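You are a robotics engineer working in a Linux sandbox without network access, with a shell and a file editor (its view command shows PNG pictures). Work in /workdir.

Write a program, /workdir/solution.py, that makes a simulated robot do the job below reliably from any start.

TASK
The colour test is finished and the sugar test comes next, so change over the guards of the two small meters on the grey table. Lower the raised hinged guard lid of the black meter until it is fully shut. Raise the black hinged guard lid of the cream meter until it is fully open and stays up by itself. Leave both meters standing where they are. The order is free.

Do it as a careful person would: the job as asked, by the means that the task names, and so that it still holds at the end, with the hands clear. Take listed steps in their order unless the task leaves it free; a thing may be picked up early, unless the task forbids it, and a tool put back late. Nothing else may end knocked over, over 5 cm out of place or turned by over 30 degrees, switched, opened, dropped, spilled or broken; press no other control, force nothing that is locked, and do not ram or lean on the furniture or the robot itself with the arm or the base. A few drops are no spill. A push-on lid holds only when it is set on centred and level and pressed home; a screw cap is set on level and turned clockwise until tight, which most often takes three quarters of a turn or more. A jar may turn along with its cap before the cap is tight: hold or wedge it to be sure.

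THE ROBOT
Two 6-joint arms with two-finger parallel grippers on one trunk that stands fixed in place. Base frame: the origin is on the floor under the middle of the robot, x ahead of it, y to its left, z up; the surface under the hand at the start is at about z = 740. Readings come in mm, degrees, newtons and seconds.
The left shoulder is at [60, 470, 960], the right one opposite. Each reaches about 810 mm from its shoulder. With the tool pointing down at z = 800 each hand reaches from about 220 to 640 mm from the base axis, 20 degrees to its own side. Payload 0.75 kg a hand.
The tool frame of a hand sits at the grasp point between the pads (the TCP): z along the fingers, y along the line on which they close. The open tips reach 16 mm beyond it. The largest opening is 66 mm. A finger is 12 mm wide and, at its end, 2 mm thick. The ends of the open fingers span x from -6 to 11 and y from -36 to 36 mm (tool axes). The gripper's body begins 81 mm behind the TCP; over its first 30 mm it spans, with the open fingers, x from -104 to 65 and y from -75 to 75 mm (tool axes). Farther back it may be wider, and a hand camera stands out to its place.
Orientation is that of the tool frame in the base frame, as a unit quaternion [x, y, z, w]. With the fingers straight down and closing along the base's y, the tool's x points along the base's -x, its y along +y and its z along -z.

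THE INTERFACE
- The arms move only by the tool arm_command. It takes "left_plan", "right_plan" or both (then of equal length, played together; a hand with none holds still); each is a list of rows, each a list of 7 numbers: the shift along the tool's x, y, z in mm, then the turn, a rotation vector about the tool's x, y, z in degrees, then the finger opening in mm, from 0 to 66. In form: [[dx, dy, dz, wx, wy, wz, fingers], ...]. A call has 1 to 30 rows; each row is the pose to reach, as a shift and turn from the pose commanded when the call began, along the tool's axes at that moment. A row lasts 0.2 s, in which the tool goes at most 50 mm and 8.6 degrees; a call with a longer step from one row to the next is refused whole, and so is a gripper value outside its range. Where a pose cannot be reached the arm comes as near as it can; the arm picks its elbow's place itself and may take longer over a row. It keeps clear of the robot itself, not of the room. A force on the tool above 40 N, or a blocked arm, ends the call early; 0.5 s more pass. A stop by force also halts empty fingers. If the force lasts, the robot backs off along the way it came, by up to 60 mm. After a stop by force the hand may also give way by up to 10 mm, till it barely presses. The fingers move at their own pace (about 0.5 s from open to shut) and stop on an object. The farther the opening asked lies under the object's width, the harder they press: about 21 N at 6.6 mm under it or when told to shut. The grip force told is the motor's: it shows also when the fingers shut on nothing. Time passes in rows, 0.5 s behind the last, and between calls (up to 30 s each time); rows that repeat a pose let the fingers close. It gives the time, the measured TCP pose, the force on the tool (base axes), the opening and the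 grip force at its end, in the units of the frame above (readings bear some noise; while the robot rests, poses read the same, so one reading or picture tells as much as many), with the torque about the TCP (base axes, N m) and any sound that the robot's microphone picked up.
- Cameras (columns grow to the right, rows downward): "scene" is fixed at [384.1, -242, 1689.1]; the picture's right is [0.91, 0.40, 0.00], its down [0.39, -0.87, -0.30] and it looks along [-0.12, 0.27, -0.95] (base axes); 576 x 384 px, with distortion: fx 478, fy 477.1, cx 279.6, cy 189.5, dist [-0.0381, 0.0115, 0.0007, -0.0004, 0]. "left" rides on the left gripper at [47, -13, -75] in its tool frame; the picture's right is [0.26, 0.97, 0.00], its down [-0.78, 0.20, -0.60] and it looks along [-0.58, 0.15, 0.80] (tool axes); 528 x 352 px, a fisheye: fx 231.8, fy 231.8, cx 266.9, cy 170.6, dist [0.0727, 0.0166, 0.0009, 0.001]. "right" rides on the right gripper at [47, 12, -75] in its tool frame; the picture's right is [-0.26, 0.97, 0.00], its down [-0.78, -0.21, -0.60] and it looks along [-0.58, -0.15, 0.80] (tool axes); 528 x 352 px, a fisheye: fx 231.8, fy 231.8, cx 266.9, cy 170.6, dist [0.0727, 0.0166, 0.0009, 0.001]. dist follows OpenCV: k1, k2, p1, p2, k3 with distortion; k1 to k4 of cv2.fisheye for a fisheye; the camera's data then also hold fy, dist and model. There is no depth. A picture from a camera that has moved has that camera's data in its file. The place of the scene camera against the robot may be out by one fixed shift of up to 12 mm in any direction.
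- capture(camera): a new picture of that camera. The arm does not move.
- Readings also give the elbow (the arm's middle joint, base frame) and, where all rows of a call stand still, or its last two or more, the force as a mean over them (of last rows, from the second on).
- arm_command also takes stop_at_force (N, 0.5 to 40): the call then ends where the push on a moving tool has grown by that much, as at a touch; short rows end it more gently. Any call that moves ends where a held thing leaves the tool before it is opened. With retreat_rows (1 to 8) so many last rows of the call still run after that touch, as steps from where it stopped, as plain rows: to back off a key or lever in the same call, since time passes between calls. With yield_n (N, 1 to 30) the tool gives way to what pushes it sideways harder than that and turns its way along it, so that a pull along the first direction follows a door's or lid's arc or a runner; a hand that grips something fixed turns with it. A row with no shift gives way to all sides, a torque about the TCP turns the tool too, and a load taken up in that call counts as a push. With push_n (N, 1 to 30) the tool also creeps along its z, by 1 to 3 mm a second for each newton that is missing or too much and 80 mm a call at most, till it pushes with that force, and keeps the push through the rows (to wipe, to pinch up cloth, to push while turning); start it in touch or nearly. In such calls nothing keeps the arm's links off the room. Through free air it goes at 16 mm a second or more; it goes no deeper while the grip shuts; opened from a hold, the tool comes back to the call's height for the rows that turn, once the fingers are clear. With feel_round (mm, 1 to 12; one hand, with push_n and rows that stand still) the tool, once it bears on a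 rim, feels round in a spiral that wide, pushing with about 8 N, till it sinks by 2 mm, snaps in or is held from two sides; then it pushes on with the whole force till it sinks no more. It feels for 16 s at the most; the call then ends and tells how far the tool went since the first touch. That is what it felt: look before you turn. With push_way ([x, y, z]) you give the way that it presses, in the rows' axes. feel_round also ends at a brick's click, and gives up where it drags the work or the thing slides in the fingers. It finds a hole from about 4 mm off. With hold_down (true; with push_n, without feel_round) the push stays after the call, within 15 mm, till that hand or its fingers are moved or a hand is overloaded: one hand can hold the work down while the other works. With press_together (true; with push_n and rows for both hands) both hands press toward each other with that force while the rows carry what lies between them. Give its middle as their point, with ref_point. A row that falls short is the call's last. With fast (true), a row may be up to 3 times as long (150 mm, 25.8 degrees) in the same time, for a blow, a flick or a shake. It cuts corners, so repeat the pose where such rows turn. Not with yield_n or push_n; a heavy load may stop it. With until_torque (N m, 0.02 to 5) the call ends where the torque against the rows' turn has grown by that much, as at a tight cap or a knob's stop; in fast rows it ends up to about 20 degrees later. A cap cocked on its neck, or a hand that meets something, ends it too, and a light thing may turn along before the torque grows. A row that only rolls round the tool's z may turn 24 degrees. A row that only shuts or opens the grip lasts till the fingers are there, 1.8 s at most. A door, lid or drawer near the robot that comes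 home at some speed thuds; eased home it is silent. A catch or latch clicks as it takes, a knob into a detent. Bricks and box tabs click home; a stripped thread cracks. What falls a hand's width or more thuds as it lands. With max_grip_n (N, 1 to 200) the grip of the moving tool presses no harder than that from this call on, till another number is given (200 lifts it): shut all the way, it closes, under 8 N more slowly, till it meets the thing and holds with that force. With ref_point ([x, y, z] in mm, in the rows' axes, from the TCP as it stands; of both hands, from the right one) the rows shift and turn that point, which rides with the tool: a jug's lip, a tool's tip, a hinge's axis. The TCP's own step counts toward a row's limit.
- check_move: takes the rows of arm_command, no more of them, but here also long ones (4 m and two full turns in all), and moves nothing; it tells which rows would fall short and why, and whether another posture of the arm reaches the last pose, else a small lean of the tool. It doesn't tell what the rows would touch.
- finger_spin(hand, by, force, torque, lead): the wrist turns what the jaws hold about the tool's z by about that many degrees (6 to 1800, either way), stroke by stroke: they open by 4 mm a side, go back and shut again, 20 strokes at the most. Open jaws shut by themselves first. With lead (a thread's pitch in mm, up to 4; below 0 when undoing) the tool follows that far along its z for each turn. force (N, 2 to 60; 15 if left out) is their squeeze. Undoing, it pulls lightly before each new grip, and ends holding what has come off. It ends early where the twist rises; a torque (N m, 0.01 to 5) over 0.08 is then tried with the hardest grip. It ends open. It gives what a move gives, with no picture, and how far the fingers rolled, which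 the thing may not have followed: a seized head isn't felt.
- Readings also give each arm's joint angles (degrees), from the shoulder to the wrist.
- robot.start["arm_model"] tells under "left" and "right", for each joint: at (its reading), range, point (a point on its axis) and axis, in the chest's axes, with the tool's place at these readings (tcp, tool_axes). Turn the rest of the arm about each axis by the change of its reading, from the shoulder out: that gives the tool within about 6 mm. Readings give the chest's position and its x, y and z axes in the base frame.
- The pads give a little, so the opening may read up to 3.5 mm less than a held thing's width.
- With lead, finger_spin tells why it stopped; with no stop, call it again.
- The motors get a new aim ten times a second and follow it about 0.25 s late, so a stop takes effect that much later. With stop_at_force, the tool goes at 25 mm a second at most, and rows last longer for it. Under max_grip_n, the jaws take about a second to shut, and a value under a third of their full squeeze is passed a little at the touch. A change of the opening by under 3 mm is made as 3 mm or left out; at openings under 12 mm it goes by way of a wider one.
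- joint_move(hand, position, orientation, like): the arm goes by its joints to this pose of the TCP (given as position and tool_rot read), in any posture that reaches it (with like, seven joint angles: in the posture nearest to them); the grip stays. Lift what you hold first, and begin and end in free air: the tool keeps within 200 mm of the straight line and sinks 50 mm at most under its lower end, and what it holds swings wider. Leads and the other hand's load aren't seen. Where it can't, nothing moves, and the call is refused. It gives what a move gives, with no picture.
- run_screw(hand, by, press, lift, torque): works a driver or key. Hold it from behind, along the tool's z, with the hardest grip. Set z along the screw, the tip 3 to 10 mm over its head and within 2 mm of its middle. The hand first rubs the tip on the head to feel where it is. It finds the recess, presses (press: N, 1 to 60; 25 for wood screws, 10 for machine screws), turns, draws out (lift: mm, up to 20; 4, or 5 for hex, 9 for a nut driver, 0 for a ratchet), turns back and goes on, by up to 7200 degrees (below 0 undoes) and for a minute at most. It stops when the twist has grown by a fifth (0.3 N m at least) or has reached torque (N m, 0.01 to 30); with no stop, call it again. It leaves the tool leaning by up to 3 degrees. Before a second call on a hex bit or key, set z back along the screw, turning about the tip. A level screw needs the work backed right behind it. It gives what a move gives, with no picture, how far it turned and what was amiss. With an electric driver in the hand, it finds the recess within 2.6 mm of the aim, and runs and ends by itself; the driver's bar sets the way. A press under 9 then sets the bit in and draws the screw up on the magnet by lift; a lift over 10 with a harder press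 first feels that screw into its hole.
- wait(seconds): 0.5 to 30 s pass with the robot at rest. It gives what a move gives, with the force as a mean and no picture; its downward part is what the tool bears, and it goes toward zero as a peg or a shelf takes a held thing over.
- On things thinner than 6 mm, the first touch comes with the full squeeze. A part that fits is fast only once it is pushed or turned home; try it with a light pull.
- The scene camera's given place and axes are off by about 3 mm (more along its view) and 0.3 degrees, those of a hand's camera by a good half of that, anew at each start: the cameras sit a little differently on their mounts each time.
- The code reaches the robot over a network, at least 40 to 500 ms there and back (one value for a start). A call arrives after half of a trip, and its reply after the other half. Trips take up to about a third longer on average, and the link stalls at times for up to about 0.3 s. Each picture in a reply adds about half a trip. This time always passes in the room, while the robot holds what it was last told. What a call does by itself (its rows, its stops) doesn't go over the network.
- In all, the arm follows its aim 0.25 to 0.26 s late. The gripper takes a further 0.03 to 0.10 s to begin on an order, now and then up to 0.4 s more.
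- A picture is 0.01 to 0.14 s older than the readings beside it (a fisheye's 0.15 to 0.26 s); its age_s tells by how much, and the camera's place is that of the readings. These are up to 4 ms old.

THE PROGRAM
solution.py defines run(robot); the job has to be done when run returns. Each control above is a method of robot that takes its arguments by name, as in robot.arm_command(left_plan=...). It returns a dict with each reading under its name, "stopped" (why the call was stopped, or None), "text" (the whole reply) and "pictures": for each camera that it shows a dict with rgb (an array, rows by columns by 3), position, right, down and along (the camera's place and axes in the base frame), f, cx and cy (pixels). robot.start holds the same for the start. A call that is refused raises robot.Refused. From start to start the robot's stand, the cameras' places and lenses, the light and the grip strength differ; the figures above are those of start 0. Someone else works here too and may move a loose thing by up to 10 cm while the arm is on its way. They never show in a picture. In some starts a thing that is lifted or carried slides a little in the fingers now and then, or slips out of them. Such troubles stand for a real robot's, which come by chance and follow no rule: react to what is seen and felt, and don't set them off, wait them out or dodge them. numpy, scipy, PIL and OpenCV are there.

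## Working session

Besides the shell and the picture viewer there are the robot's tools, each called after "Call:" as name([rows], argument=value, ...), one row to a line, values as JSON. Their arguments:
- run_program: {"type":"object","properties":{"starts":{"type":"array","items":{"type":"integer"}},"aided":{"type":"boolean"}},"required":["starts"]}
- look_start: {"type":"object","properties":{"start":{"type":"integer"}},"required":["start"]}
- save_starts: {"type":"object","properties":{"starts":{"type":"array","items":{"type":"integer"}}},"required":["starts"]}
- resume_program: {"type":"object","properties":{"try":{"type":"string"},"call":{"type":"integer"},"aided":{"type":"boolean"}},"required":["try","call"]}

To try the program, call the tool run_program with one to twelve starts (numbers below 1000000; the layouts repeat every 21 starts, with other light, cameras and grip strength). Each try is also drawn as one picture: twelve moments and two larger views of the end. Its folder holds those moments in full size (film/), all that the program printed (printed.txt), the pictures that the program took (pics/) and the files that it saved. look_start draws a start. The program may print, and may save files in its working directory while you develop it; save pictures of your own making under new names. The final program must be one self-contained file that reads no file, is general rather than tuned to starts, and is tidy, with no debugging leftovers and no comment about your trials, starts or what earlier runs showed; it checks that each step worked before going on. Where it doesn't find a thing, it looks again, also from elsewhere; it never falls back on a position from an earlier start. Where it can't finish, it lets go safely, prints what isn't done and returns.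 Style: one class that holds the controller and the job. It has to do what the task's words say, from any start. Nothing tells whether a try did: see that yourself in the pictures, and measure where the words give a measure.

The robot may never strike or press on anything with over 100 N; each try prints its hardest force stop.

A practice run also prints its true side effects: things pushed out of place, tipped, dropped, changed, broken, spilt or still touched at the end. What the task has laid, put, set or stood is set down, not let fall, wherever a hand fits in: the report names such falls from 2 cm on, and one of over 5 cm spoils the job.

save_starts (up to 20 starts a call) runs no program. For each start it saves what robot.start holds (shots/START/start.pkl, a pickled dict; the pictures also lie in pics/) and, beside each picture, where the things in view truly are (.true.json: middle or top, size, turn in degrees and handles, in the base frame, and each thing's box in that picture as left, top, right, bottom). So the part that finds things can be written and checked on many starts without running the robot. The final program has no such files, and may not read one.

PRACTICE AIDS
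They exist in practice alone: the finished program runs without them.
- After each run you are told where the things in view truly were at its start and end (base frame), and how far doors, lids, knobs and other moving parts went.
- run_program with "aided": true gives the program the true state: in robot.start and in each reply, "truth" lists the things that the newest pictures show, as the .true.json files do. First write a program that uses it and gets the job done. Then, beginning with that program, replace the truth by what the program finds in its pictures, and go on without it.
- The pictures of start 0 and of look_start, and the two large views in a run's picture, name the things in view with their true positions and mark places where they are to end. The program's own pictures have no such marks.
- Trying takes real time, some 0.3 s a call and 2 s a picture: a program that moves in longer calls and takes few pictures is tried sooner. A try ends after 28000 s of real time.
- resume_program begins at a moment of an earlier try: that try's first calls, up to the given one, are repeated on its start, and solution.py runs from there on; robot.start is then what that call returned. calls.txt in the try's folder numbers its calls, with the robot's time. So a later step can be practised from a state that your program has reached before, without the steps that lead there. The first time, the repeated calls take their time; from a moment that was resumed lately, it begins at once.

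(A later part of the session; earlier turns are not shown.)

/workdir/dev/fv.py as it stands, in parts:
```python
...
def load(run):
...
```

Call:
run_program(starts=[105,106,107,108,109,1010,2014,3010,4023,50007,600011,777777])

```text
start 105: the program ran to its end; ended at 192 s after 71 calls; force stops 0; side effects: none; picture: runs/013_start105/film.png
truly, at the start (base frame, mm): colour meter lid middle [430.0, -200.0, 903.0], turned to 115.0 degrees (shut 0.0, open 115.0); refractometer lid middle [368.0, 70.0, 820.0], turned to -0.0 degrees (shut 0.0, open 110.0); refractometer zero button middle [328.0, -5.0, 788.0], slid to -0.0 (shut 0.0, open 4.0); refractometer power switch middle [390.0, -30.0, 798.0], turned to 0.0 degrees (shut 0.0, open 90.0); refractometer middle [380.0, 20.0, 783.0], turned -90.0 degrees; refractometer read button middle [328.0, -55.0, 788.0], slid to -0.0 (shut 0.0, open 4.0); colour meter power switch middle [383.0, -300.0, 803.0], turned to 0.0 degrees (shut 0.0, open 90.0); colour meter read button middle [325.0, -300.0, 793.0], slid to -0.0 (shut 0.0, open 4.0); colour meter middle [401.0, -250.0, 794.0], turned -90.0 degrees
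truly, at the end (base frame, mm): colour meter lid middle [369.0, -200.0, 836.0], turned to -0.0 degrees (shut 0.0, open 115.0); refractometer lid middle [440.0, 70.0, 884.0], turned to 110.0 degrees (shut 0.0, open 110.0); colour meter read button middle [325.0, -300.0, 793.0], slid to -0.0 (shut 0.0, open 4.0); colour meter power switch middle [383.0, -300.0, 803.0], turned to 0.0 degrees (shut 0.0, open 90.0); colour meter middle [401.0, -250.0, 794.0], turned -90.0 degrees
truly, parts that move: colour meter lid turns from 0 (shut) to 115 (open) degrees: 115 at the start, -0 to 115 on the way, -0 at the end; refractometer lid turns from 0 (shut) to 110 (open) degrees: -0 at the start, -0 to 110 on the way, 110 at the end; refractometer zero button slides from 0 (shut) to 4 (open) mm: -0 at the start, -0 to -0 on the way, -0 at the end; refractometer power switch turns from 0 (shut) to 90 (open) degrees: 0 at the start, 0 to 0 on the way, 0 at the end; refractometer read button slides from 0 (shut) to 4 (open) mm: -0 at the start, -0 to -0 on the way, -0 at the end; colour meter power switch turns from 0 (shut) to 90 (open) degrees: 0 at the start, 0 to 0 on the way, 0 at the end; colour meter read button slides from 0 (shut) to 4 (open) mm: -0 at the start, -0 to -0 on the way, -0 at the end
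The lid of the black meter is fully shut.
The lid of the cream meter is fully open.

start 106: the program ran to its end; ended at 170 s after 72 calls; force stops 0; side effects: none; picture: runs/013_start106/film.png
truly, at the start (base frame, mm): colour meter lid middle [480.0, -150.0, 903.0], turned to 115.0 degrees (shut 0.0, open 115.0); refractometer lid middle [418.0, 120.0, 820.0], turned to -0.0 degrees (shut 0.0, open 110.0); refractometer zero button middle [378.0, 45.0, 788.0], slid to -0.0 (shut 0.0, open 4.0); refractometer power switch middle [440.0, 20.0, 798.0], turned to 0.0 degrees (shut 0.0, open 90.0); refractometer read button middle [378.0, -5.0, 788.0], slid to -0.0 (shut 0.0, open 4.0); refractometer middle [430.0, 70.0, 783.0], turned -90.0 degrees
truly, at the end (base frame, mm): colour meter lid middle [419.0, -150.0, 836.0], turned to -0.0 degrees (shut 0.0, open 115.0); refractometer lid middle [490.0, 120.0, 884.0], turned to 110.0 degrees (shut 0.0, open 110.0); colour meter read button middle [375.0, -250.0, 793.0], slid to -0.0 (shut 0.0, open 4.0); colour meter power switch middle [433.0, -250.0, 803.0], turned to 0.0 degrees (shut 0.0, open 90.0); colour meter middle [451.0, -200.0, 794.0], turned -90.0 degrees
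truly, parts that move: colour meter lid turns from 0 (shut) to 115 (open) degrees: 115 at the start, -0 to 115 on the way, -0 at the end; refractometer lid turns from 0 (shut) to 110 (open) degrees: -0 at the start, -0 to 110 on the way, 110 at the end; refractometer zero button slides from 0 (shut) to 4 (open) mm: -0 at the start, -0 to -0 on the way, -0 at the end; refractometer power switch turns from 0 (shut) to 90 (open) degrees: 0 at the start, 0 to 0 on the way, 0 at the end; refractometer read button slides from 0 (shut) to 4 (open) mm: -0 at the start, -0 to -0 on the way, -0 at the end; colour meter read button slides from 0 (shut) to 4 (open) mm: -0 at the start, -0 to -0 on the way, -0 at the end; colour meter power switch turns from 0 (shut) to 90 (open) degrees: 0 at the start, 0 to 0 on the way, 0 at the end
The lid of the black meter is fully shut.
The lid of the cream meter is fully open.

start 107: the program ran to its end; ended at 179 s after 68 calls; force stops 0; side effects: none; picture: runs/013_start107/film.png
truly, at the start (base frame, mm): colour meter lid middle [430.0, -150.0, 903.0], turned to 115.0 degrees (shut 0.0, open 115.0); refractometer lid middle [368.0, 120.0, 820.0], turned to -0.0 degrees (shut 0.0, open 110.0); refractometer zero button middle [328.0, 45.0, 788.0], slid to -0.0 (shut 0.0, open 4.0); refractometer power switch middle [390.0, 20.0, 798.0], turned to 0.0 degrees (shut 0.0, open 90.0); refractometer middle [380.0, 70.0, 783.0], turned -90.0 degrees; refractometer read button middle [328.0, -5.0, 788.0], slid to -0.0 (shut 0.0, open 4.0); colour meter read button middle [325.0, -250.0, 793.0], slid to -0.0 (shut 0.0, open 4.0); colour meter power switch middle [383.0, -250.0, 803.0], turned to 0.0 degrees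 (shut 0.0, open 90.0); colour meter middle [401.0, -200.0, 794.0], turned -90.0 degrees
truly, at the end (base frame, mm): colour meter lid middle [369.0, -150.0, 836.0], turned to -0.0 degrees (shut 0.0, open 115.0); refractometer lid middle [441.0, 120.0, 884.0], turned to 110.0 degrees (shut 0.0, open 110.0); colour meter read button middle [325.0, -250.0, 793.0], slid to -0.0 (shut 0.0, open 4.0); colour meter power switch middle [383.0, -250.0, 803.0], turned to 0.0 degrees (shut 0.0, open 90.0); colour meter middle [401.0, -200.0, 794.0], turned -90.0 degrees
truly, parts that move: colour meter lid turns from 0 (shut) to 115 (open) degrees: 115 at the start, -0 to 115 on the way, -0 at the end; refractometer lid turns from 0 (shut) to 110 (open) degrees: -0 at the start, -0 to 110 on the way, 110 at the end; refractometer zero button slides from 0 (shut) to 4 (open) mm: -0 at the start, -0 to -0 on the way, -0 at the end; refractometer power switch turns from 0 (shut) to 90 (open) degrees: 0 at the start, 0 to 0 on the way, 0 at the end; refractometer read button slides from 0 (shut) to 4 (open) mm: -0 at the start, -0 to -0 on the way, -0 at the end; colour meter read button slides from 0 (shut) to 4 (open) mm: -0 at the start, -0 to -0 on the way, -0 at the end; colour meter power switch turns from 0 (shut) to 90 (open) degrees: 0 at the start, 0 to 0 on the way, 0 at the end
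The lid of the black meter is fully shut.
The lid of the cream meter is fully open.

start 108: the program ran to its end; ended at 155 s after 66 calls; force stops 0; side effects: none; picture: runs/013_start108/film.png
truly, at the start (base frame, mm): colour meter lid middle [430.0, -200.0, 903.0], turned to 115.0 degrees (shut 0.0, open 115.0); refractometer lid middle [368.0, 70.0, 820.0], turned to -0.0 degrees (shut 0.0, open 110.0); refractometer zero button middle [328.0, -5.0, 788.0], slid to -0.0 (shut 0.0, open 4.0); refractometer power switch middle [390.0, -30.0, 798.0], turned to 0.0 degrees (shut 0.0, open 90.0); refractometer middle [380.0, 20.0, 783.0], turned -90.0 degrees; refractometer read button middle [328.0, -55.0, 788.0], slid to -0.0 (shut 0.0, open 4.0); colour meter power switch middle [383.0, -300.0, 803.0], turned to 0.0 degrees (shut 0.0, open 90.0); colour meter read button middle [325.0, -300.0, 793.0], slid to -0.0 (shut 0.0, open 4.0); colour meter middle [401.0, -250.0, 794.0], turned -90.0 degrees
truly, at the end (base frame, mm): colour meter lid middle [369.0, -200.0, 836.0], turned to -0.0 degrees (shut 0.0, open 115.0); refractometer lid middle [440.0, 70.0, 884.0], turned to 110.0 degrees (shut 0.0, open 110.0); colour meter read button middle [325.0, -300.0, 793.0], slid to -0.0 (shut 0.0, open 4.0); colour meter power switch middle [383.0, -300.0, 803.0], turned to 0.0 degrees (shut 0.0, open 90.0); colour meter middle [401.0, -250.0, 794.0], turned -90.0 degrees
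truly, parts that move: colour meter lid turns from 0 (shut) to 115 (open) degrees: 115 at the start, -0 to 115 on the way, -0 at the end; refractometer lid turns from 0 (shut) to 110 (open) degrees: -0 at the start, -0 to 110 on the way, 110 at the end; refractometer zero button slides from 0 (shut) to 4 (open) mm: -0 at the start, -0 to -0 on the way, -0 at the end; refractometer power switch turns from 0 (shut) to 90 (open) degrees: 0 at the start, 0 to 0 on the way, 0 at the end; refractometer read button slides from 0 (shut) to 4 (open) mm: -0 at the start, -0 to -0 on the way, -0 at the end; colour meter power switch turns from 0 (shut) to 90 (open) degrees: 0 at the start, 0 to 0 on the way, 0 at the end; colour meter read button slides from 0 (shut) to 4 (open) mm: -0 at the start, -0 to -0 on the way, -0 at the end
The lid of the black meter is fully shut.
The lid of the cream meter is fully open.

start 109: the program ran to its end; ended at 160 s after 69 calls; force stops 0; side effects: none; picture: runs/013_start109/film.png
truly, at the start (base frame, mm): colour meter lid middle [480.0, -150.0, 903.0], turned to 115.0 degrees (shut 0.0, open 115.0); refractometer lid middle [418.0, 120.0, 820.0], turned to -0.0 degrees (shut 0.0, open 110.0); refractometer zero button middle [378.0, 45.0, 788.0], slid to -0.0 (shut 0.0, open 4.0); refractometer power switch middle [440.0, 20.0, 798.0], turned to 0.0 degrees (shut 0.0, open 90.0); refractometer read button middle [378.0, -5.0, 788.0], slid to -0.0 (shut 0.0, open 4.0); refractometer middle [430.0, 70.0, 783.0], turned -90.0 degrees; colour meter read button middle [375.0, -250.0, 793.0], slid to -0.0 (shut 0.0, open 4.0); colour meter power switch middle [433.0, -250.0, 803.0], turned to 0.0 degrees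 (shut 0.0, open 90.0); colour meter middle [451.0, -200.0, 794.0], turned -90.0 degrees
truly, at the end (base frame, mm): colour meter lid middle [419.0, -150.0, 836.0], turned to -0.0 degrees (shut 0.0, open 115.0); refractometer lid middle [491.0, 120.0, 884.0], turned to 110.0 degrees (shut 0.0, open 110.0); colour meter read button middle [375.0, -250.0, 793.0], slid to -0.0 (shut 0.0, open 4.0); colour meter power switch middle [433.0, -250.0, 803.0], turned to 0.0 degrees (shut 0.0, open 90.0); colour meter middle [451.0, -200.0, 794.0], turned -90.0 degrees
truly, parts that move: colour meter lid turns from 0 (shut) to 115 (open) degrees: 115 at the start, -0 to 115 on the way, -0 at the end; refractometer lid turns from 0 (shut) to 110 (open) degrees: -0 at the start, -0 to 110 on the way, 110 at the end; refractometer zero button slides from 0 (shut) to 4 (open) mm: -0 at the start, -0 to -0 on the way, -0 at the end; refractometer power switch turns from 0 (shut) to 90 (open) degrees: 0 at the start, 0 to 0 on the way, 0 at the end; refractometer read button slides from 0 (shut) to 4 (open) mm: -0 at the start, -0 to -0 on the way, -0 at the end; colour meter read button slides from 0 (shut) to 4 (open) mm: -0 at the start, -0 to -0 on the way, -0 at the end; colour meter power switch turns from 0 (shut) to 90 (open) degrees: 0 at the start, 0 to 0 on the way, 0 at the end
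The lid of the black meter is fully shut.
The lid of the cream meter is fully open.

start 1010: the program ran to its end; ended at 151 s after 67 calls; force stops 0; side effects: none; picture: runs/013_start1010/film.png
truly, at the start (base frame, mm): colour meter lid middle [430.0, -150.0, 903.0], turned to 115.0 degrees (shut 0.0, open 115.0); refractometer lid middle [368.0, 120.0, 820.0], turned to -0.0 degrees (shut 0.0, open 110.0); colour meter power switch middle [383.0, -250.0, 803.0], turned to 0.0 degrees (shut 0.0, open 90.0); colour meter read button middle [325.0, -250.0, 793.0], slid to -0.0 (shut 0.0, open 4.0); refractometer zero button middle [328.0, 45.0, 788.0], slid to -0.0 (shut 0.0, open 4.0); refractometer read button middle [328.0, -5.0, 788.0], slid to -0.0 (shut 0.0, open 4.0); refractometer power switch middle [390.0, 20.0, 798.0], turned to 0.0 degrees (shut 0.0, open 90.0); colour meter middle [401.0, -200.0, 794.0], turned -90.0 degrees; refractometer middle [380.0, 70.0, 783.0], turned -90.0 degrees
truly, at the end (base frame, mm): colour meter lid middle [369.0, -150.0, 836.0], turned to -0.0 degrees (shut 0.0, open 115.0); refractometer lid middle [441.0, 120.0, 884.0], turned to 110.0 degrees (shut 0.0, open 110.0); colour meter power switch middle [383.0, -250.0, 803.0], turned to 0.0 degrees (shut 0.0, open 90.0); colour meter read button middle [325.0, -250.0, 793.0], slid to -0.0 (shut 0.0, open 4.0); colour meter middle [401.0, -200.0, 794.0], turned -90.0 degrees
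truly, parts that move: colour meter lid turns from 0 (shut) to 115 (open) degrees: 115 at the start, -0 to 115 on the way, -0 at the end; refractometer lid turns from 0 (shut) to 110 (open) degrees: -0 at the start, -0 to 110 on the way, 110 at the end; colour meter power switch turns from 0 (shut) to 90 (open) degrees: 0 at the start, 0 to 0 on the way, 0 at the end; colour meter read button slides from 0 (shut) to 4 (open) mm: -0 at the start, -0 to -0 on the way, -0 at the end; refractometer zero button slides from 0 (shut) to 4 (open) mm: -0 at the start, -0 to -0 on the way, -0 at the end; refractometer read button slides from 0 (shut) to 4 (open) mm: -0 at the start, -0 to -0 on the way, -0 at the end; refractometer power switch turns from 0 (shut) to 90 (open) degrees: 0 at the start, 0 to 0 on the way, 0 at the end
The lid of the black meter is fully shut.
The lid of the cream meter is fully open.

start 2014: the program ran to its end; ended at 170 s after 66 calls; force stops 0; side effects: none; picture: runs/013_start2014/film.png
truly, at the start (base frame, mm): colour meter lid middle [430.0, -150.0, 903.0], turned to 115.0 degrees (shut 0.0, open 115.0); refractometer lid middle [368.0, 120.0, 820.0], turned to -0.0 degrees (shut 0.0, open 110.0); refractometer zero button middle [328.0, 45.0, 788.0], slid to -0.0 (shut 0.0, open 4.0); refractometer power switch middle [390.0, 20.0, 798.0], turned to 0.0 degrees (shut 0.0, open 90.0); refractometer middle [380.0, 70.0, 783.0], turned -90.0 degrees; refractometer read button middle [328.0, -5.0, 788.0], slid to -0.0 (shut 0.0, open 4.0); colour meter read button middle [325.0, -250.0, 793.0], slid to -0.0 (shut 0.0, open 4.0); colour meter power switch middle [383.0, -250.0, 803.0], turned to 0.0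 degrees (shut 0.0, open 90.0); colour meter middle [401.0, -200.0, 794.0], turned -90.0 degrees
truly, at the end (base frame, mm): colour meter lid middle [369.0, -150.0, 836.0], turned to -0.0 degrees (shut 0.0, open 115.0); refractometer lid middle [441.0, 120.0, 884.0], turned to 110.0 degrees (shut 0.0, open 110.0); colour meter read button middle [325.0, -250.0, 793.0], slid to -0.0 (shut 0.0, open 4.0); colour meter power switch middle [383.0, -250.0, 803.0], turned to 0.0 degrees (shut 0.0, open 90.0); colour meter middle [401.0, -200.0, 794.0], turned -90.0 degrees
truly, parts that move: colour meter lid turns from 0 (shut) to 115 (open) degrees: 115 at the start, -0 to 115 on the way, -0 at the end; refractometer lid turns from 0 (shut) to 110 (open) degrees: -0 at the start, -0 to 110 on the way, 110 at the end; refractometer zero button slides from 0 (shut) to 4 (open) mm: -0 at the start, -0 to -0 on the way, -0 at the end; refractometer power switch turns from 0 (shut) to 90 (open) degrees: 0 at the start, 0 to 0 on the way, 0 at the end; refractometer read button slides from 0 (shut) to 4 (open) mm: -0 at the start, -0 to -0 on the way, -0 at the end; colour meter read button slides from 0 (shut) to 4 (open) mm: -0 at the start, -0 to -0 on the way, -0 at the end; colour meter power switch turns from 0 (shut) to 90 (open) degrees: 0 at the start, 0 to 0 on the way, 0 at the end
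The lid of the black meter is fully shut.
The lid of the cream meter is fully open.

start 3010: the program ran to its end; ended at 164 s after 67 calls; force stops 0; side effects: none; picture: runs/013_start3010/film.png
truly, at the start (base frame, mm): colour meter lid middle [480.0, -150.0, 903.0], turned to 115.0 degrees (shut 0.0, open 115.0); refractometer lid middle [418.0, 120.0, 820.0], turned to -0.0 degrees (shut 0.0, open 110.0); refractometer zero button middle [378.0, 45.0, 788.0], slid to -0.0 (shut 0.0, open 4.0); colour meter read button middle [375.0, -250.0, 793.0], slid to -0.0 (shut 0.0, open 4.0); colour meter power switch middle [433.0, -250.0, 803.0], turned to 0.0 degrees (shut 0.0, open 90.0); refractometer read button middle [378.0, -5.0, 788.0], slid to -0.0 (shut 0.0, open 4.0); refractometer power switch middle [440.0, 20.0, 798.0], turned to 0.0 degrees (shut 0.0, open 90.0); colour meter middle [451.0, -200.0, 794.0], turned -90.0 degrees; refractometer middle [430.0, 70.0, 783.0], turned -90.0 degrees
truly, at the end (base frame, mm): colour meter lid middle [418.0, -150.0, 836.0], turned to -0.0 degrees (shut 0.0, open 115.0); refractometer lid middle [490.0, 120.0, 884.0], turned to 110.0 degrees (shut 0.0, open 110.0); colour meter read button middle [375.0, -250.0, 793.0], slid to -0.0 (shut 0.0, open 4.0); colour meter power switch middle [433.0, -250.0, 803.0], turned to 0.0 degrees (shut 0.0, open 90.0); colour meter middle [450.0, -200.0, 794.0], turned -90.0 degrees
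truly, parts that move: colour meter lid turns from 0 (shut) to 115 (open) degrees: 115 at the start, -0 to 115 on the way, -0 at the end; refractometer lid turns from 0 (shut) to 110 (open) degrees: -0 at the start, -0 to 110 on the way, 110 at the end; refractometer zero button slides from 0 (shut) to 4 (open) mm: -0 at the start, -0 to -0 on the way, -0 at the end; colour meter read button slides from 0 (shut) to 4 (open) mm: -0 at the start, -0 to -0 on the way, -0 at the end; colour meter power switch turns from 0 (shut) to 90 (open) degrees: 0 at the start, 0 to 0 on the way, 0 at the end; refractometer read button slides from 0 (shut) to 4 (open) mm: -0 at the start, -0 to -0 on the way, -0 at the end; refractometer power switch turns from 0 (shut) to 90 (open) degrees: 0 at the start, 0 to 0 on the way, 0 at the end
The lid of the black meter is fully shut.
The lid of the cream meter is fully open.

start 4023: the program ran to its end; ended at 157 s after 67 calls; force stops 0; side effects: none; picture: runs/013_start4023/film.png
truly, at the start (base frame, mm): colour meter lid middle [430.0, -150.0, 903.0], turned to 115.0 degrees (shut 0.0, open 115.0); refractometer lid middle [368.0, 120.0, 820.0], turned to -0.0 degrees (shut 0.0, open 110.0); refractometer zero button middle [328.0, 45.0, 788.0], slid to -0.0 (shut 0.0, open 4.0); colour meter power switch middle [383.0, -250.0, 803.0], turned to 0.0 degrees (shut 0.0, open 90.0); colour meter read button middle [325.0, -250.0, 793.0], slid to -0.0 (shut 0.0, open 4.0); refractometer power switch middle [390.0, 20.0, 798.0], turned to 0.0 degrees (shut 0.0, open 90.0); refractometer middle [380.0, 70.0, 783.0], turned -90.0 degrees; colour meter middle [401.0, -200.0, 794.0], turned -90.0 degrees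; refractometer read button middle [328.0, -5.0, 788.0], slid to -0.0 (shut 0.0, open 4.0)
truly, at the end (base frame, mm): colour meter lid middle [369.0, -150.0, 836.0], turned to -0.0 degrees (shut 0.0, open 115.0); refractometer lid middle [440.0, 120.0, 884.0], turned to 110.0 degrees (shut 0.0, open 110.0); colour meter read button middle [325.0, -250.0, 793.0], slid to -0.0 (shut 0.0, open 4.0); colour meter power switch middle [383.0, -250.0, 803.0], turned to 0.0 degrees (shut 0.0, open 90.0); colour meter middle [401.0, -200.0, 794.0], turned -90.0 degrees
truly, parts that move: colour meter lid turns from 0 (shut) to 115 (open) degrees: 115 at the start, -0 to 115 on the way, -0 at the end; refractometer lid turns from 0 (shut) to 110 (open) degrees: -0 at the start, -0 to 110 on the way, 110 at the end; refractometer zero button slides from 0 (shut) to 4 (open) mm: -0 at the start, -0 to -0 on the way, -0 at the end; colour meter power switch turns from 0 (shut) to 90 (open) degrees: 0 at the start, 0 to 0 on the way, 0 at the end; colour meter read button slides from 0 (shut) to 4 (open) mm: -0 at the start, -0 to -0 on the way, -0 at the end; refractometer power switch turns from 0 (shut) to 90 (open) degrees: 0 at the start, 0 to 0 on the way, 0 at the end; refractometer read button slides from 0 (shut) to 4 (open) mm: -0 at the start, -0 to -0 on the way, -0 at the end
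The lid of the black meter is fully shut.
The lid of the cream meter is fully open.

start 50007: the program ran to its end; ended at 163 s after 67 calls; force stops 0; side effects: none; picture: runs/013_start50007/film.png
truly, at the start (base frame, mm): colour meter lid middle [430.0, -200.0, 903.0], turned to 115.0 degrees (shut 0.0, open 115.0); refractometer lid middle [368.0, 70.0, 820.0], turned to -0.0 degrees (shut 0.0, open 110.0); refractometer read button middle [328.0, -55.0, 788.0], slid to -0.0 (shut 0.0, open 4.0); refractometer power switch middle [390.0, -30.0, 798.0], turned to 0.0 degrees (shut 0.0, open 90.0); colour meter power switch middle [383.0, -300.0, 803.0], turned to 0.0 degrees (shut 0.0, open 90.0); colour meter read button middle [325.0, -300.0, 793.0], slid to -0.0 (shut 0.0, open 4.0); refractometer zero button middle [328.0, -5.0, 788.0], slid to -0.0 (shut 0.0, open 4.0); colour meter middle [401.0, -250.0, 794.0], turned -90.0 degrees; refractometer middle [380.0, 20.0, 783.0], turned -90.0 degrees
truly, at the end (base frame, mm): colour meter lid middle [369.0, -200.0, 836.0], turned to -0.0 degrees (shut 0.0, open 115.0); refractometer lid middle [440.0, 70.0, 884.0], turned to 110.0 degrees (shut 0.0, open 110.0); colour meter read button middle [325.0, -300.0, 793.0], slid to -0.0 (shut 0.0, open 4.0); colour meter power switch middle [383.0, -300.0, 803.0], turned to 0.0 degrees (shut 0.0, open 90.0); colour meter middle [401.0, -250.0, 794.0], turned -90.0 degrees
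truly, parts that move: colour meter lid turns from 0 (shut) to 115 (open) degrees: 115 at the start, -0 to 115 on the way, -0 at the end; refractometer lid turns from 0 (shut) to 110 (open) degrees: -0 at the start, -0 to 110 on the way, 110 at the end; refractometer read button slides from 0 (shut) to 4 (open) mm: -0 at the start, -0 to -0 on the way, -0 at the end; refractometer power switch turns from 0 (shut) to 90 (open) degrees: 0 at the start, 0 to 0 on the way, 0 at the end; colour meter power switch turns from 0 (shut) to 90 (open) degrees: 0 at the start, 0 to 0 on the way, 0 at the end; colour meter read button slides from 0 (shut) to 4 (open) mm: -0 at the start, -0 to -0 on the way, -0 at the end; refractometer zero button slides from 0 (shut) to 4 (open) mm: -0 at the start, -0 to -0 on the way, -0 at the end
The lid of the black meter is fully shut.
The lid of the cream meter is fully open.

start 600011: the program ran to its end; ended at 162 s after 66 calls; force stops 0; side effects: none; picture: runs/013_start600011/film.png
truly, at the start (base frame, mm): colour meter lid middle [430.0, -150.0, 903.0], turned to 115.0 degrees (shut 0.0, open 115.0); refractometer lid middle [368.0, 120.0, 820.0], turned to -0.0 degrees (shut 0.0, open 110.0); refractometer zero button middle [328.0, 45.0, 788.0], slid to -0.0 (shut 0.0, open 4.0); refractometer power switch middle [390.0, 20.0, 798.0], turned to 0.0 degrees (shut 0.0, open 90.0); refractometer middle [380.0, 70.0, 783.0], turned -90.0 degrees; refractometer read button middle [328.0, -5.0, 788.0], slid to -0.0 (shut 0.0, open 4.0); colour meter read button middle [325.0, -250.0, 793.0], slid to -0.0 (shut 0.0, open 4.0); colour meter power switch middle [383.0, -250.0, 803.0], turned to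 0.0 degrees (shut 0.0, open 90.0); colour meter middle [401.0, -200.0, 794.0], turned -90.0 degrees
truly, at the end (base frame, mm): colour meter lid middle [369.0, -150.0, 836.0], turned to -0.0 degrees (shut 0.0, open 115.0); refractometer lid middle [440.0, 120.0, 884.0], turned to 110.0 degrees (shut 0.0, open 110.0); colour meter read button middle [325.0, -250.0, 793.0], slid to -0.0 (shut 0.0, open 4.0); colour meter power switch middle [383.0, -250.0, 803.0], turned to 0.0 degrees (shut 0.0, open 90.0); colour meter middle [401.0, -200.0, 794.0], turned -90.0 degrees
truly, parts that move: colour meter lid turns from 0 (shut) to 115 (open) degrees: 115 at the start, -0 to 115 on the way, -0 at the end; refractometer lid turns from 0 (shut) to 110 (open) degrees: -0 at the start, -0 to 110 on the way, 110 at the end; refractometer zero button slides from 0 (shut) to 4 (open) mm: -0 at the start, -0 to -0 on the way, -0 at the end; refractometer power switch turns from 0 (shut) to 90 (open) degrees: 0 at the start, 0 to 0 on the way, 0 at the end; refractometer read button slides from 0 (shut) to 4 (open) mm: -0 at the start, -0 to -0 on the way, -0 at the end; colour meter read button slides from 0 (shut) to 4 (open) mm: -0 at the start, -0 to -0 on the way, -0 at the end; colour meter power switch turns from 0 (shut) to 90 (open) degrees: 0 at the start, 0 to 0 on the way, 0 at the end
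The lid of the black meter is fully shut.
The lid of the cream meter is fully open.

start 777777: the program ran to its end; ended at 157 s after 66 calls; force stops 0; side effects: none; picture: runs/013_start777777/film.png
truly, at the start (base frame, mm): colour meter lid middle [430.0, -200.0, 903.0], turned to 115.0 degrees (shut 0.0, open 115.0); refractometer lid middle [368.0, 70.0, 820.0], turned to -0.0 degrees (shut 0.0, open 110.0); colour meter power switch middle [383.0, -300.0, 803.0], turned to 0.0 degrees (shut 0.0, open 90.0); refractometer power switch middle [390.0, -30.0, 798.0], turned to 0.0 degrees (shut 0.0, open 90.0); refractometer zero button middle [328.0, -5.0, 788.0], slid to -0.0 (shut 0.0, open 4.0); colour meter read button middle [325.0, -300.0, 793.0], slid to -0.0 (shut 0.0, open 4.0); colour meter middle [401.0, -250.0, 794.0], turned -90.0 degrees; refractometer middle [380.0, 20.0, 783.0], turned -90.0 degrees; refractometer read button middle [328.0, -55.0, 788.0], slid to -0.0 (shut 0.0, open 4.0)
truly, at the end (base frame, mm): colour meter lid middle [369.0, -200.0, 836.0], turned to -0.0 degrees (shut 0.0, open 115.0); refractometer lid middle [440.0, 70.0, 884.0], turned to 110.0 degrees (shut 0.0, open 110.0); colour meter read button middle [325.0, -300.0, 793.0], slid to -0.0 (shut 0.0, open 4.0); colour meter power switch middle [383.0, -300.0, 803.0], turned to 0.0 degrees (shut 0.0, open 90.0); colour meter middle [401.0, -250.0, 794.0], turned -90.0 degrees
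truly, parts that move: colour meter lid turns from 0 (shut) to 115 (open) degrees: 115 at the start, -0 to 115 on the way, -0 at the end; refractometer lid turns from 0 (shut) to 110 (open) degrees: -0 at the start, -0 to 110 on the way, 110 at the end; colour meter power switch turns from 0 (shut) to 90 (open) degrees: 0 at the start, 0 to 0 on the way, 0 at the end; refractometer power switch turns from 0 (shut) to 90 (open) degrees: 0 at the start, 0 to 0 on the way, 0 at the end; refractometer zero button slides from 0 (shut) to 4 (open) mm: -0 at the start, -0 to -0 on the way, -0 at the end; colour meter read button slides from 0 (shut) to 4 (open) mm: -0 at the start, -0 to -0 on the way, -0 at the end; refractometer read button slides from 0 (shut) to 4 (open) mm: -0 at the start, -0 to -0 on the way, -0 at the end
The lid of the black meter is fully shut.
The lid of the cream meter is fully open.
```

```bash
cd /workdir; ls runs/013_start105; head -5 runs/013_start105/calls.txt | cut -c1-200; grep -c -i thud runs/013*/calls.txt | tr '\n' ' '
```

```text
calls.txt
film
film.png
pics
printed.txt
solution.py
1 5.2 s arm_command
2 9.5 s arm_command
3 9.9 s capture
4 18.8 s arm_command
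5 20.7 s arm_command
runs/013_start1010/calls.txt:0 runs/013_start105/calls.txt:0 runs/013_start106/calls.txt:0 runs/013_start107/calls.txt:0 runs/013_start108/calls.txt:0 runs/013_start109/calls.txt:0 runs/013_start2014/calls.txt:0 runs/013_start3010/calls.txt:0 runs/013_start4023/calls.txt:0 runs/013_start50007/calls.txt:0 runs/013_start600011/calls.txt:0 runs/013_start777777/calls.txt:0 
```

View /workdir/runs/013_start777777/film.png

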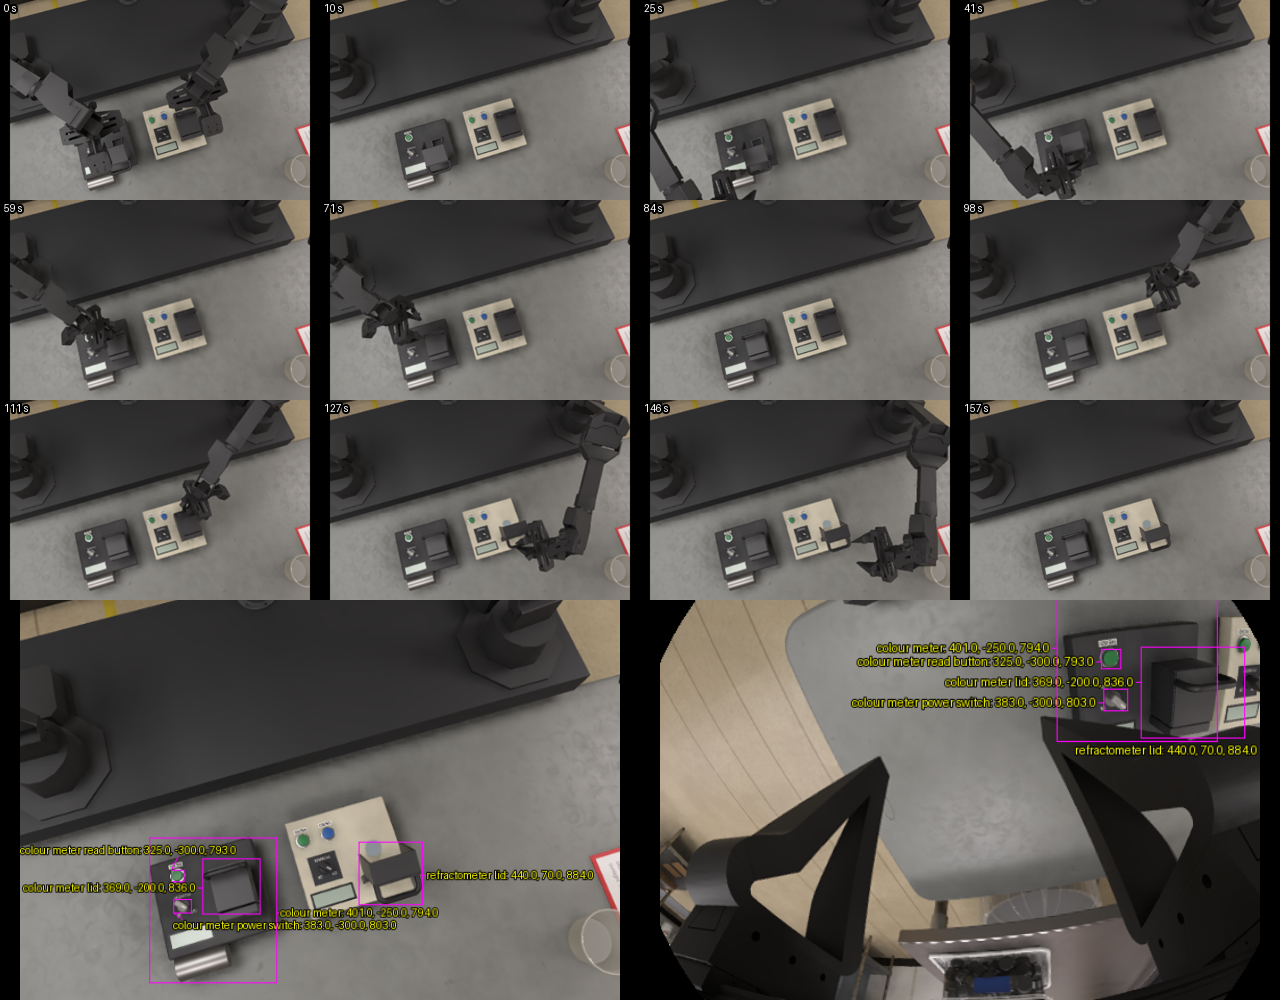

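Call:
save_starts(starts=[200,201,202,203,204,205,206,207,208,209,210,211,212,213,214,215,216,217,218,219])

```text
shots/200: start.pkl, pics/000_scene.true.json, pics/000_right.true.json, pics/000_left.true.json
shots/201: start.pkl, pics/000_scene.true.json, pics/000_right.true.json, pics/000_left.true.json
shots/202: start.pkl, pics/000_scene.true.json, pics/000_right.true.json, pics/000_left.true.json
shots/203: start.pkl, pics/000_scene.true.json, pics/000_right.true.json, pics/000_left.true.json
shots/204: start.pkl, pics/000_scene.true.json, pics/000_right.true.json, pics/000_left.true.json
shots/205: start.pkl, pics/000_scene.true.json, pics/000_right.true.json, pics/000_left.true.json
shots/206: start.pkl, pics/000_scene.true.json, pics/000_right.true.json, pics/000_left.true.json
shots/207: start.pkl, pics/000_scene.true.json, pics/000_right.true.json, pics/000_left.true.json
shots/208: start.pkl, pics/000_scene.true.json, pics/000_right.true.json, pics/000_left.true.json
shots/209: start.pkl, pics/000_scene.true.json, pics/000_right.true.json, pics/000_left.true.json
shots/210: start.pkl, pics/000_scene.true.json, pics/000_right.true.json, pics/000_left.true.json
shots/211: start.pkl, pics/000_scene.true.json, pics/000_right.true.json, pics/000_left.true.json
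shots/212: start.pkl, pics/000_scene.true.json, pics/000_right.true.json, pics/000_left.true.json
shots/213: start.pkl, pics/000_scene.true.json, pics/000_right.true.json, pics/000_left.true.json
shots/214: start.pkl, pics/000_scene.true.json, pics/000_right.true.json, pics/000_left.true.json
shots/215: start.pkl, pics/000_scene.true.json, pics/000_right.true.json, pics/000_left.true.json
shots/216: start.pkl, pics/000_scene.true.json, pics/000_right.true.json, pics/000_left.true.json
shots/217: start.pkl, pics/000_scene.true.json, pics/000_right.true.json, pics/000_left.true.json
shots/218: start.pkl, pics/000_scene.true.json, pics/000_right.true.json, pics/000_left.true.json
shots/219: start.pkl, pics/000_scene.true.json, pics/000_right.true.json, pics/000_left.true.json
```

Call:
save_starts(starts=[220,221,222,223,224,225,226,227,228,229,230,231,232,233,234,235,236,237,238,239])

```text
shots/220: start.pkl, pics/000_scene.true.json, pics/000_right.true.json, pics/000_left.true.json
shots/221: start.pkl, pics/000_scene.true.json, pics/000_right.true.json, pics/000_left.true.json
shots/222: start.pkl, pics/000_scene.true.json, pics/000_right.true.json, pics/000_left.true.json
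shots/223: start.pkl, pics/000_scene.true.json, pics/000_right.true.json, pics/000_left.true.json
shots/224: start.pkl, pics/000_scene.true.json, pics/000_right.true.json, pics/000_left.true.json
shots/225: start.pkl, pics/000_scene.true.json, pics/000_right.true.json, pics/000_left.true.json
shots/226: start.pkl, pics/000_scene.true.json, pics/000_right.true.json, pics/000_left.true.json
shots/227: start.pkl, pics/000_scene.true.json, pics/000_right.true.json, pics/000_left.true.json
shots/228: start.pkl, pics/000_scene.true.json, pics/000_right.true.json, pics/000_left.true.json
shots/229: start.pkl, pics/000_scene.true.json, pics/000_right.true.json, pics/000_left.true.json
shots/230: start.pkl, pics/000_scene.true.json, pics/000_right.true.json, pics/000_left.true.json
shots/231: start.pkl, pics/000_scene.true.json, pics/000_right.true.json, pics/000_left.true.json
shots/232: start.pkl, pics/000_scene.true.json, pics/000_right.true.json, pics/000_left.true.json
shots/233: start.pkl, pics/000_scene.true.json, pics/000_right.true.json, pics/000_left.true.json
shots/234: start.pkl, pics/000_scene.true.json, pics/000_right.true.json, pics/000_left.true.json
shots/235: start.pkl, pics/000_scene.true.json, pics/000_right.true.json, pics/000_left.true.json
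shots/236: start.pkl, pics/000_scene.true.json, pics/000_right.true.json, pics/000_left.true.json
shots/237: start.pkl, pics/000_scene.true.json, pics/000_right.true.json, pics/000_left.true.json
shots/238: start.pkl, pics/000_scene.true.json, pics/000_right.true.json, pics/000_left.true.json
shots/239: start.pkl, pics/000_scene.true.json, pics/000_right.true.json, pics/000_left.true.json
```

Call:
save_starts(starts=[240,241,242,243,244,245,246,247,248,249,250,251,252,253,254,255,256,257,258,259])

```text
shots/240: start.pkl, pics/000_scene.true.json, pics/000_right.true.json, pics/000_left.true.json
shots/241: start.pkl, pics/000_scene.true.json, pics/000_right.true.json, pics/000_left.true.json
shots/242: start.pkl, pics/000_scene.true.json, pics/000_right.true.json, pics/000_left.true.json
shots/243: start.pkl, pics/000_scene.true.json, pics/000_right.true.json, pics/000_left.true.json
shots/244: start.pkl, pics/000_scene.true.json, pics/000_right.true.json, pics/000_left.true.json
shots/245: start.pkl, pics/000_scene.true.json, pics/000_right.true.json, pics/000_left.true.json
shots/246: start.pkl, pics/000_scene.true.json, pics/000_right.true.json, pics/000_left.true.json
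shots/247: start.pkl, pics/000_scene.true.json, pics/000_right.true.json, pics/000_left.true.json
shots/248: start.pkl, pics/000_scene.true.json, pics/000_right.true.json, pics/000_left.true.json
shots/249: start.pkl, pics/000_scene.true.json, pics/000_right.true.json, pics/000_left.true.json
shots/250: start.pkl, pics/000_scene.true.json, pics/000_right.true.json, pics/000_left.true.json
shots/251: start.pkl, pics/000_scene.true.json, pics/000_right.true.json, pics/000_left.true.json
shots/252: start.pkl, pics/000_scene.true.json, pics/000_right.true.json, pics/000_left.true.json
shots/253: start.pkl, pics/000_scene.true.json, pics/000_right.true.json, pics/000_left.true.json
shots/254: start.pkl, pics/000_scene.true.json, pics/000_right.true.json, pics/000_left.true.json
shots/255: start.pkl, pics/000_scene.true.json, pics/000_right.true.json, pics/000_left.true.json
shots/256: start.pkl, pics/000_scene.true.json, pics/000_right.true.json, pics/000_left.true.json
shots/257: start.pkl, pics/000_scene.true.json, pics/000_right.true.json, pics/000_left.true.json
shots/258: start.pkl, pics/000_scene.true.json, pics/000_right.true.json, pics/000_left.true.json
shots/259: start.pkl, pics/000_scene.true.json, pics/000_right.true.json, pics/000_left.true.json
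```

```bash
cd /workdir; python - <<'E'
import pickle,numpy as np,cv2
R={}
for s in range(200,260):
    st=pickle.load(open(f'shots/{s}/start.pkl','rb')); r={}
    for c,p in st['pictures'].items():
        im=p['rgb'].astype(np.float32); im=im[60:-60,110:-110] if c!='scene' else im; g=im.mean(2); L=np.log(g+12)
        lap=np.abs(L-cv2.GaussianBlur(L,(0,0),1))
        hi=im[g>np.percentile(g,60)].mean(0)
        r[c+'_bright']=np.percentile(g,80); r[c+'_grain']=np.median(lap)*1000
        r[c+'_sharp']=np.percentile(lap,99.5)/np.percentile(np.abs(cv2.GaussianBlur(L,(0,0),1.5)-cv2.GaussianBlur(L,(0,0),3)),99.5)*100
        r[c+'_cast']=100*np.log(hi[0]/hi[2])
    R[s]=r
for k in R[200]:
    o=sorted(R,key=lambda s:R[s][k]); print(k,[(s,round(float(R[s][k]))) for s in o[:3]],round(float(R[o[30]][k])),[(s,round(float(R[s][k]))) for s in o[-3:]])
E
```

```text
scene_bright [(233, 107), (232, 116), (259, 118)] 139 [(209, 166), (214, 168), (256, 173)]
scene_grain [(227, 4), (231, 4), (222, 4)] 7 [(221, 13), (203, 14), (226, 15)]
scene_sharp [(253, 90), (208, 91), (225, 91)] 114 [(214, 160), (205, 163), (248, 169)]
scene_cast [(228, -9), (234, -4), (231, 0)] 10 [(214, 21), (227, 22), (232, 23)]
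right_bright [(254, 105), (212, 115), (226, 117)] 150 [(235, 186), (207, 195), (247, 197)]
right_grain [(217, 4), (256, 5), (248, 5)] 8 [(215, 14), (223, 15), (216, 16)]
right_sharp [(225, 64), (257, 66), (217, 68)] 97 [(249, 143), (230, 160), (213, 163)]
right_cast [(240, -6), (228, -5), (258, -3)] 9 [(253, 25), (251, 26), (205, 29)]
left_bright [(224, 99), (237, 108), (223, 113)] 138 [(255, 165), (209, 169), (214, 176)]
left_grain [(244, 4), (247, 4), (242, 4)] 7 [(227, 13), (250, 14), (225, 14)]
left_sharp [(233, 56), (224, 64), (244, 65)] 95 [(200, 141), (228, 147), (230, 153)]
left_cast [(216, -10), (228, -6), (240, -2)] 10 [(227, 23), (224, 29), (201, 33)]
```

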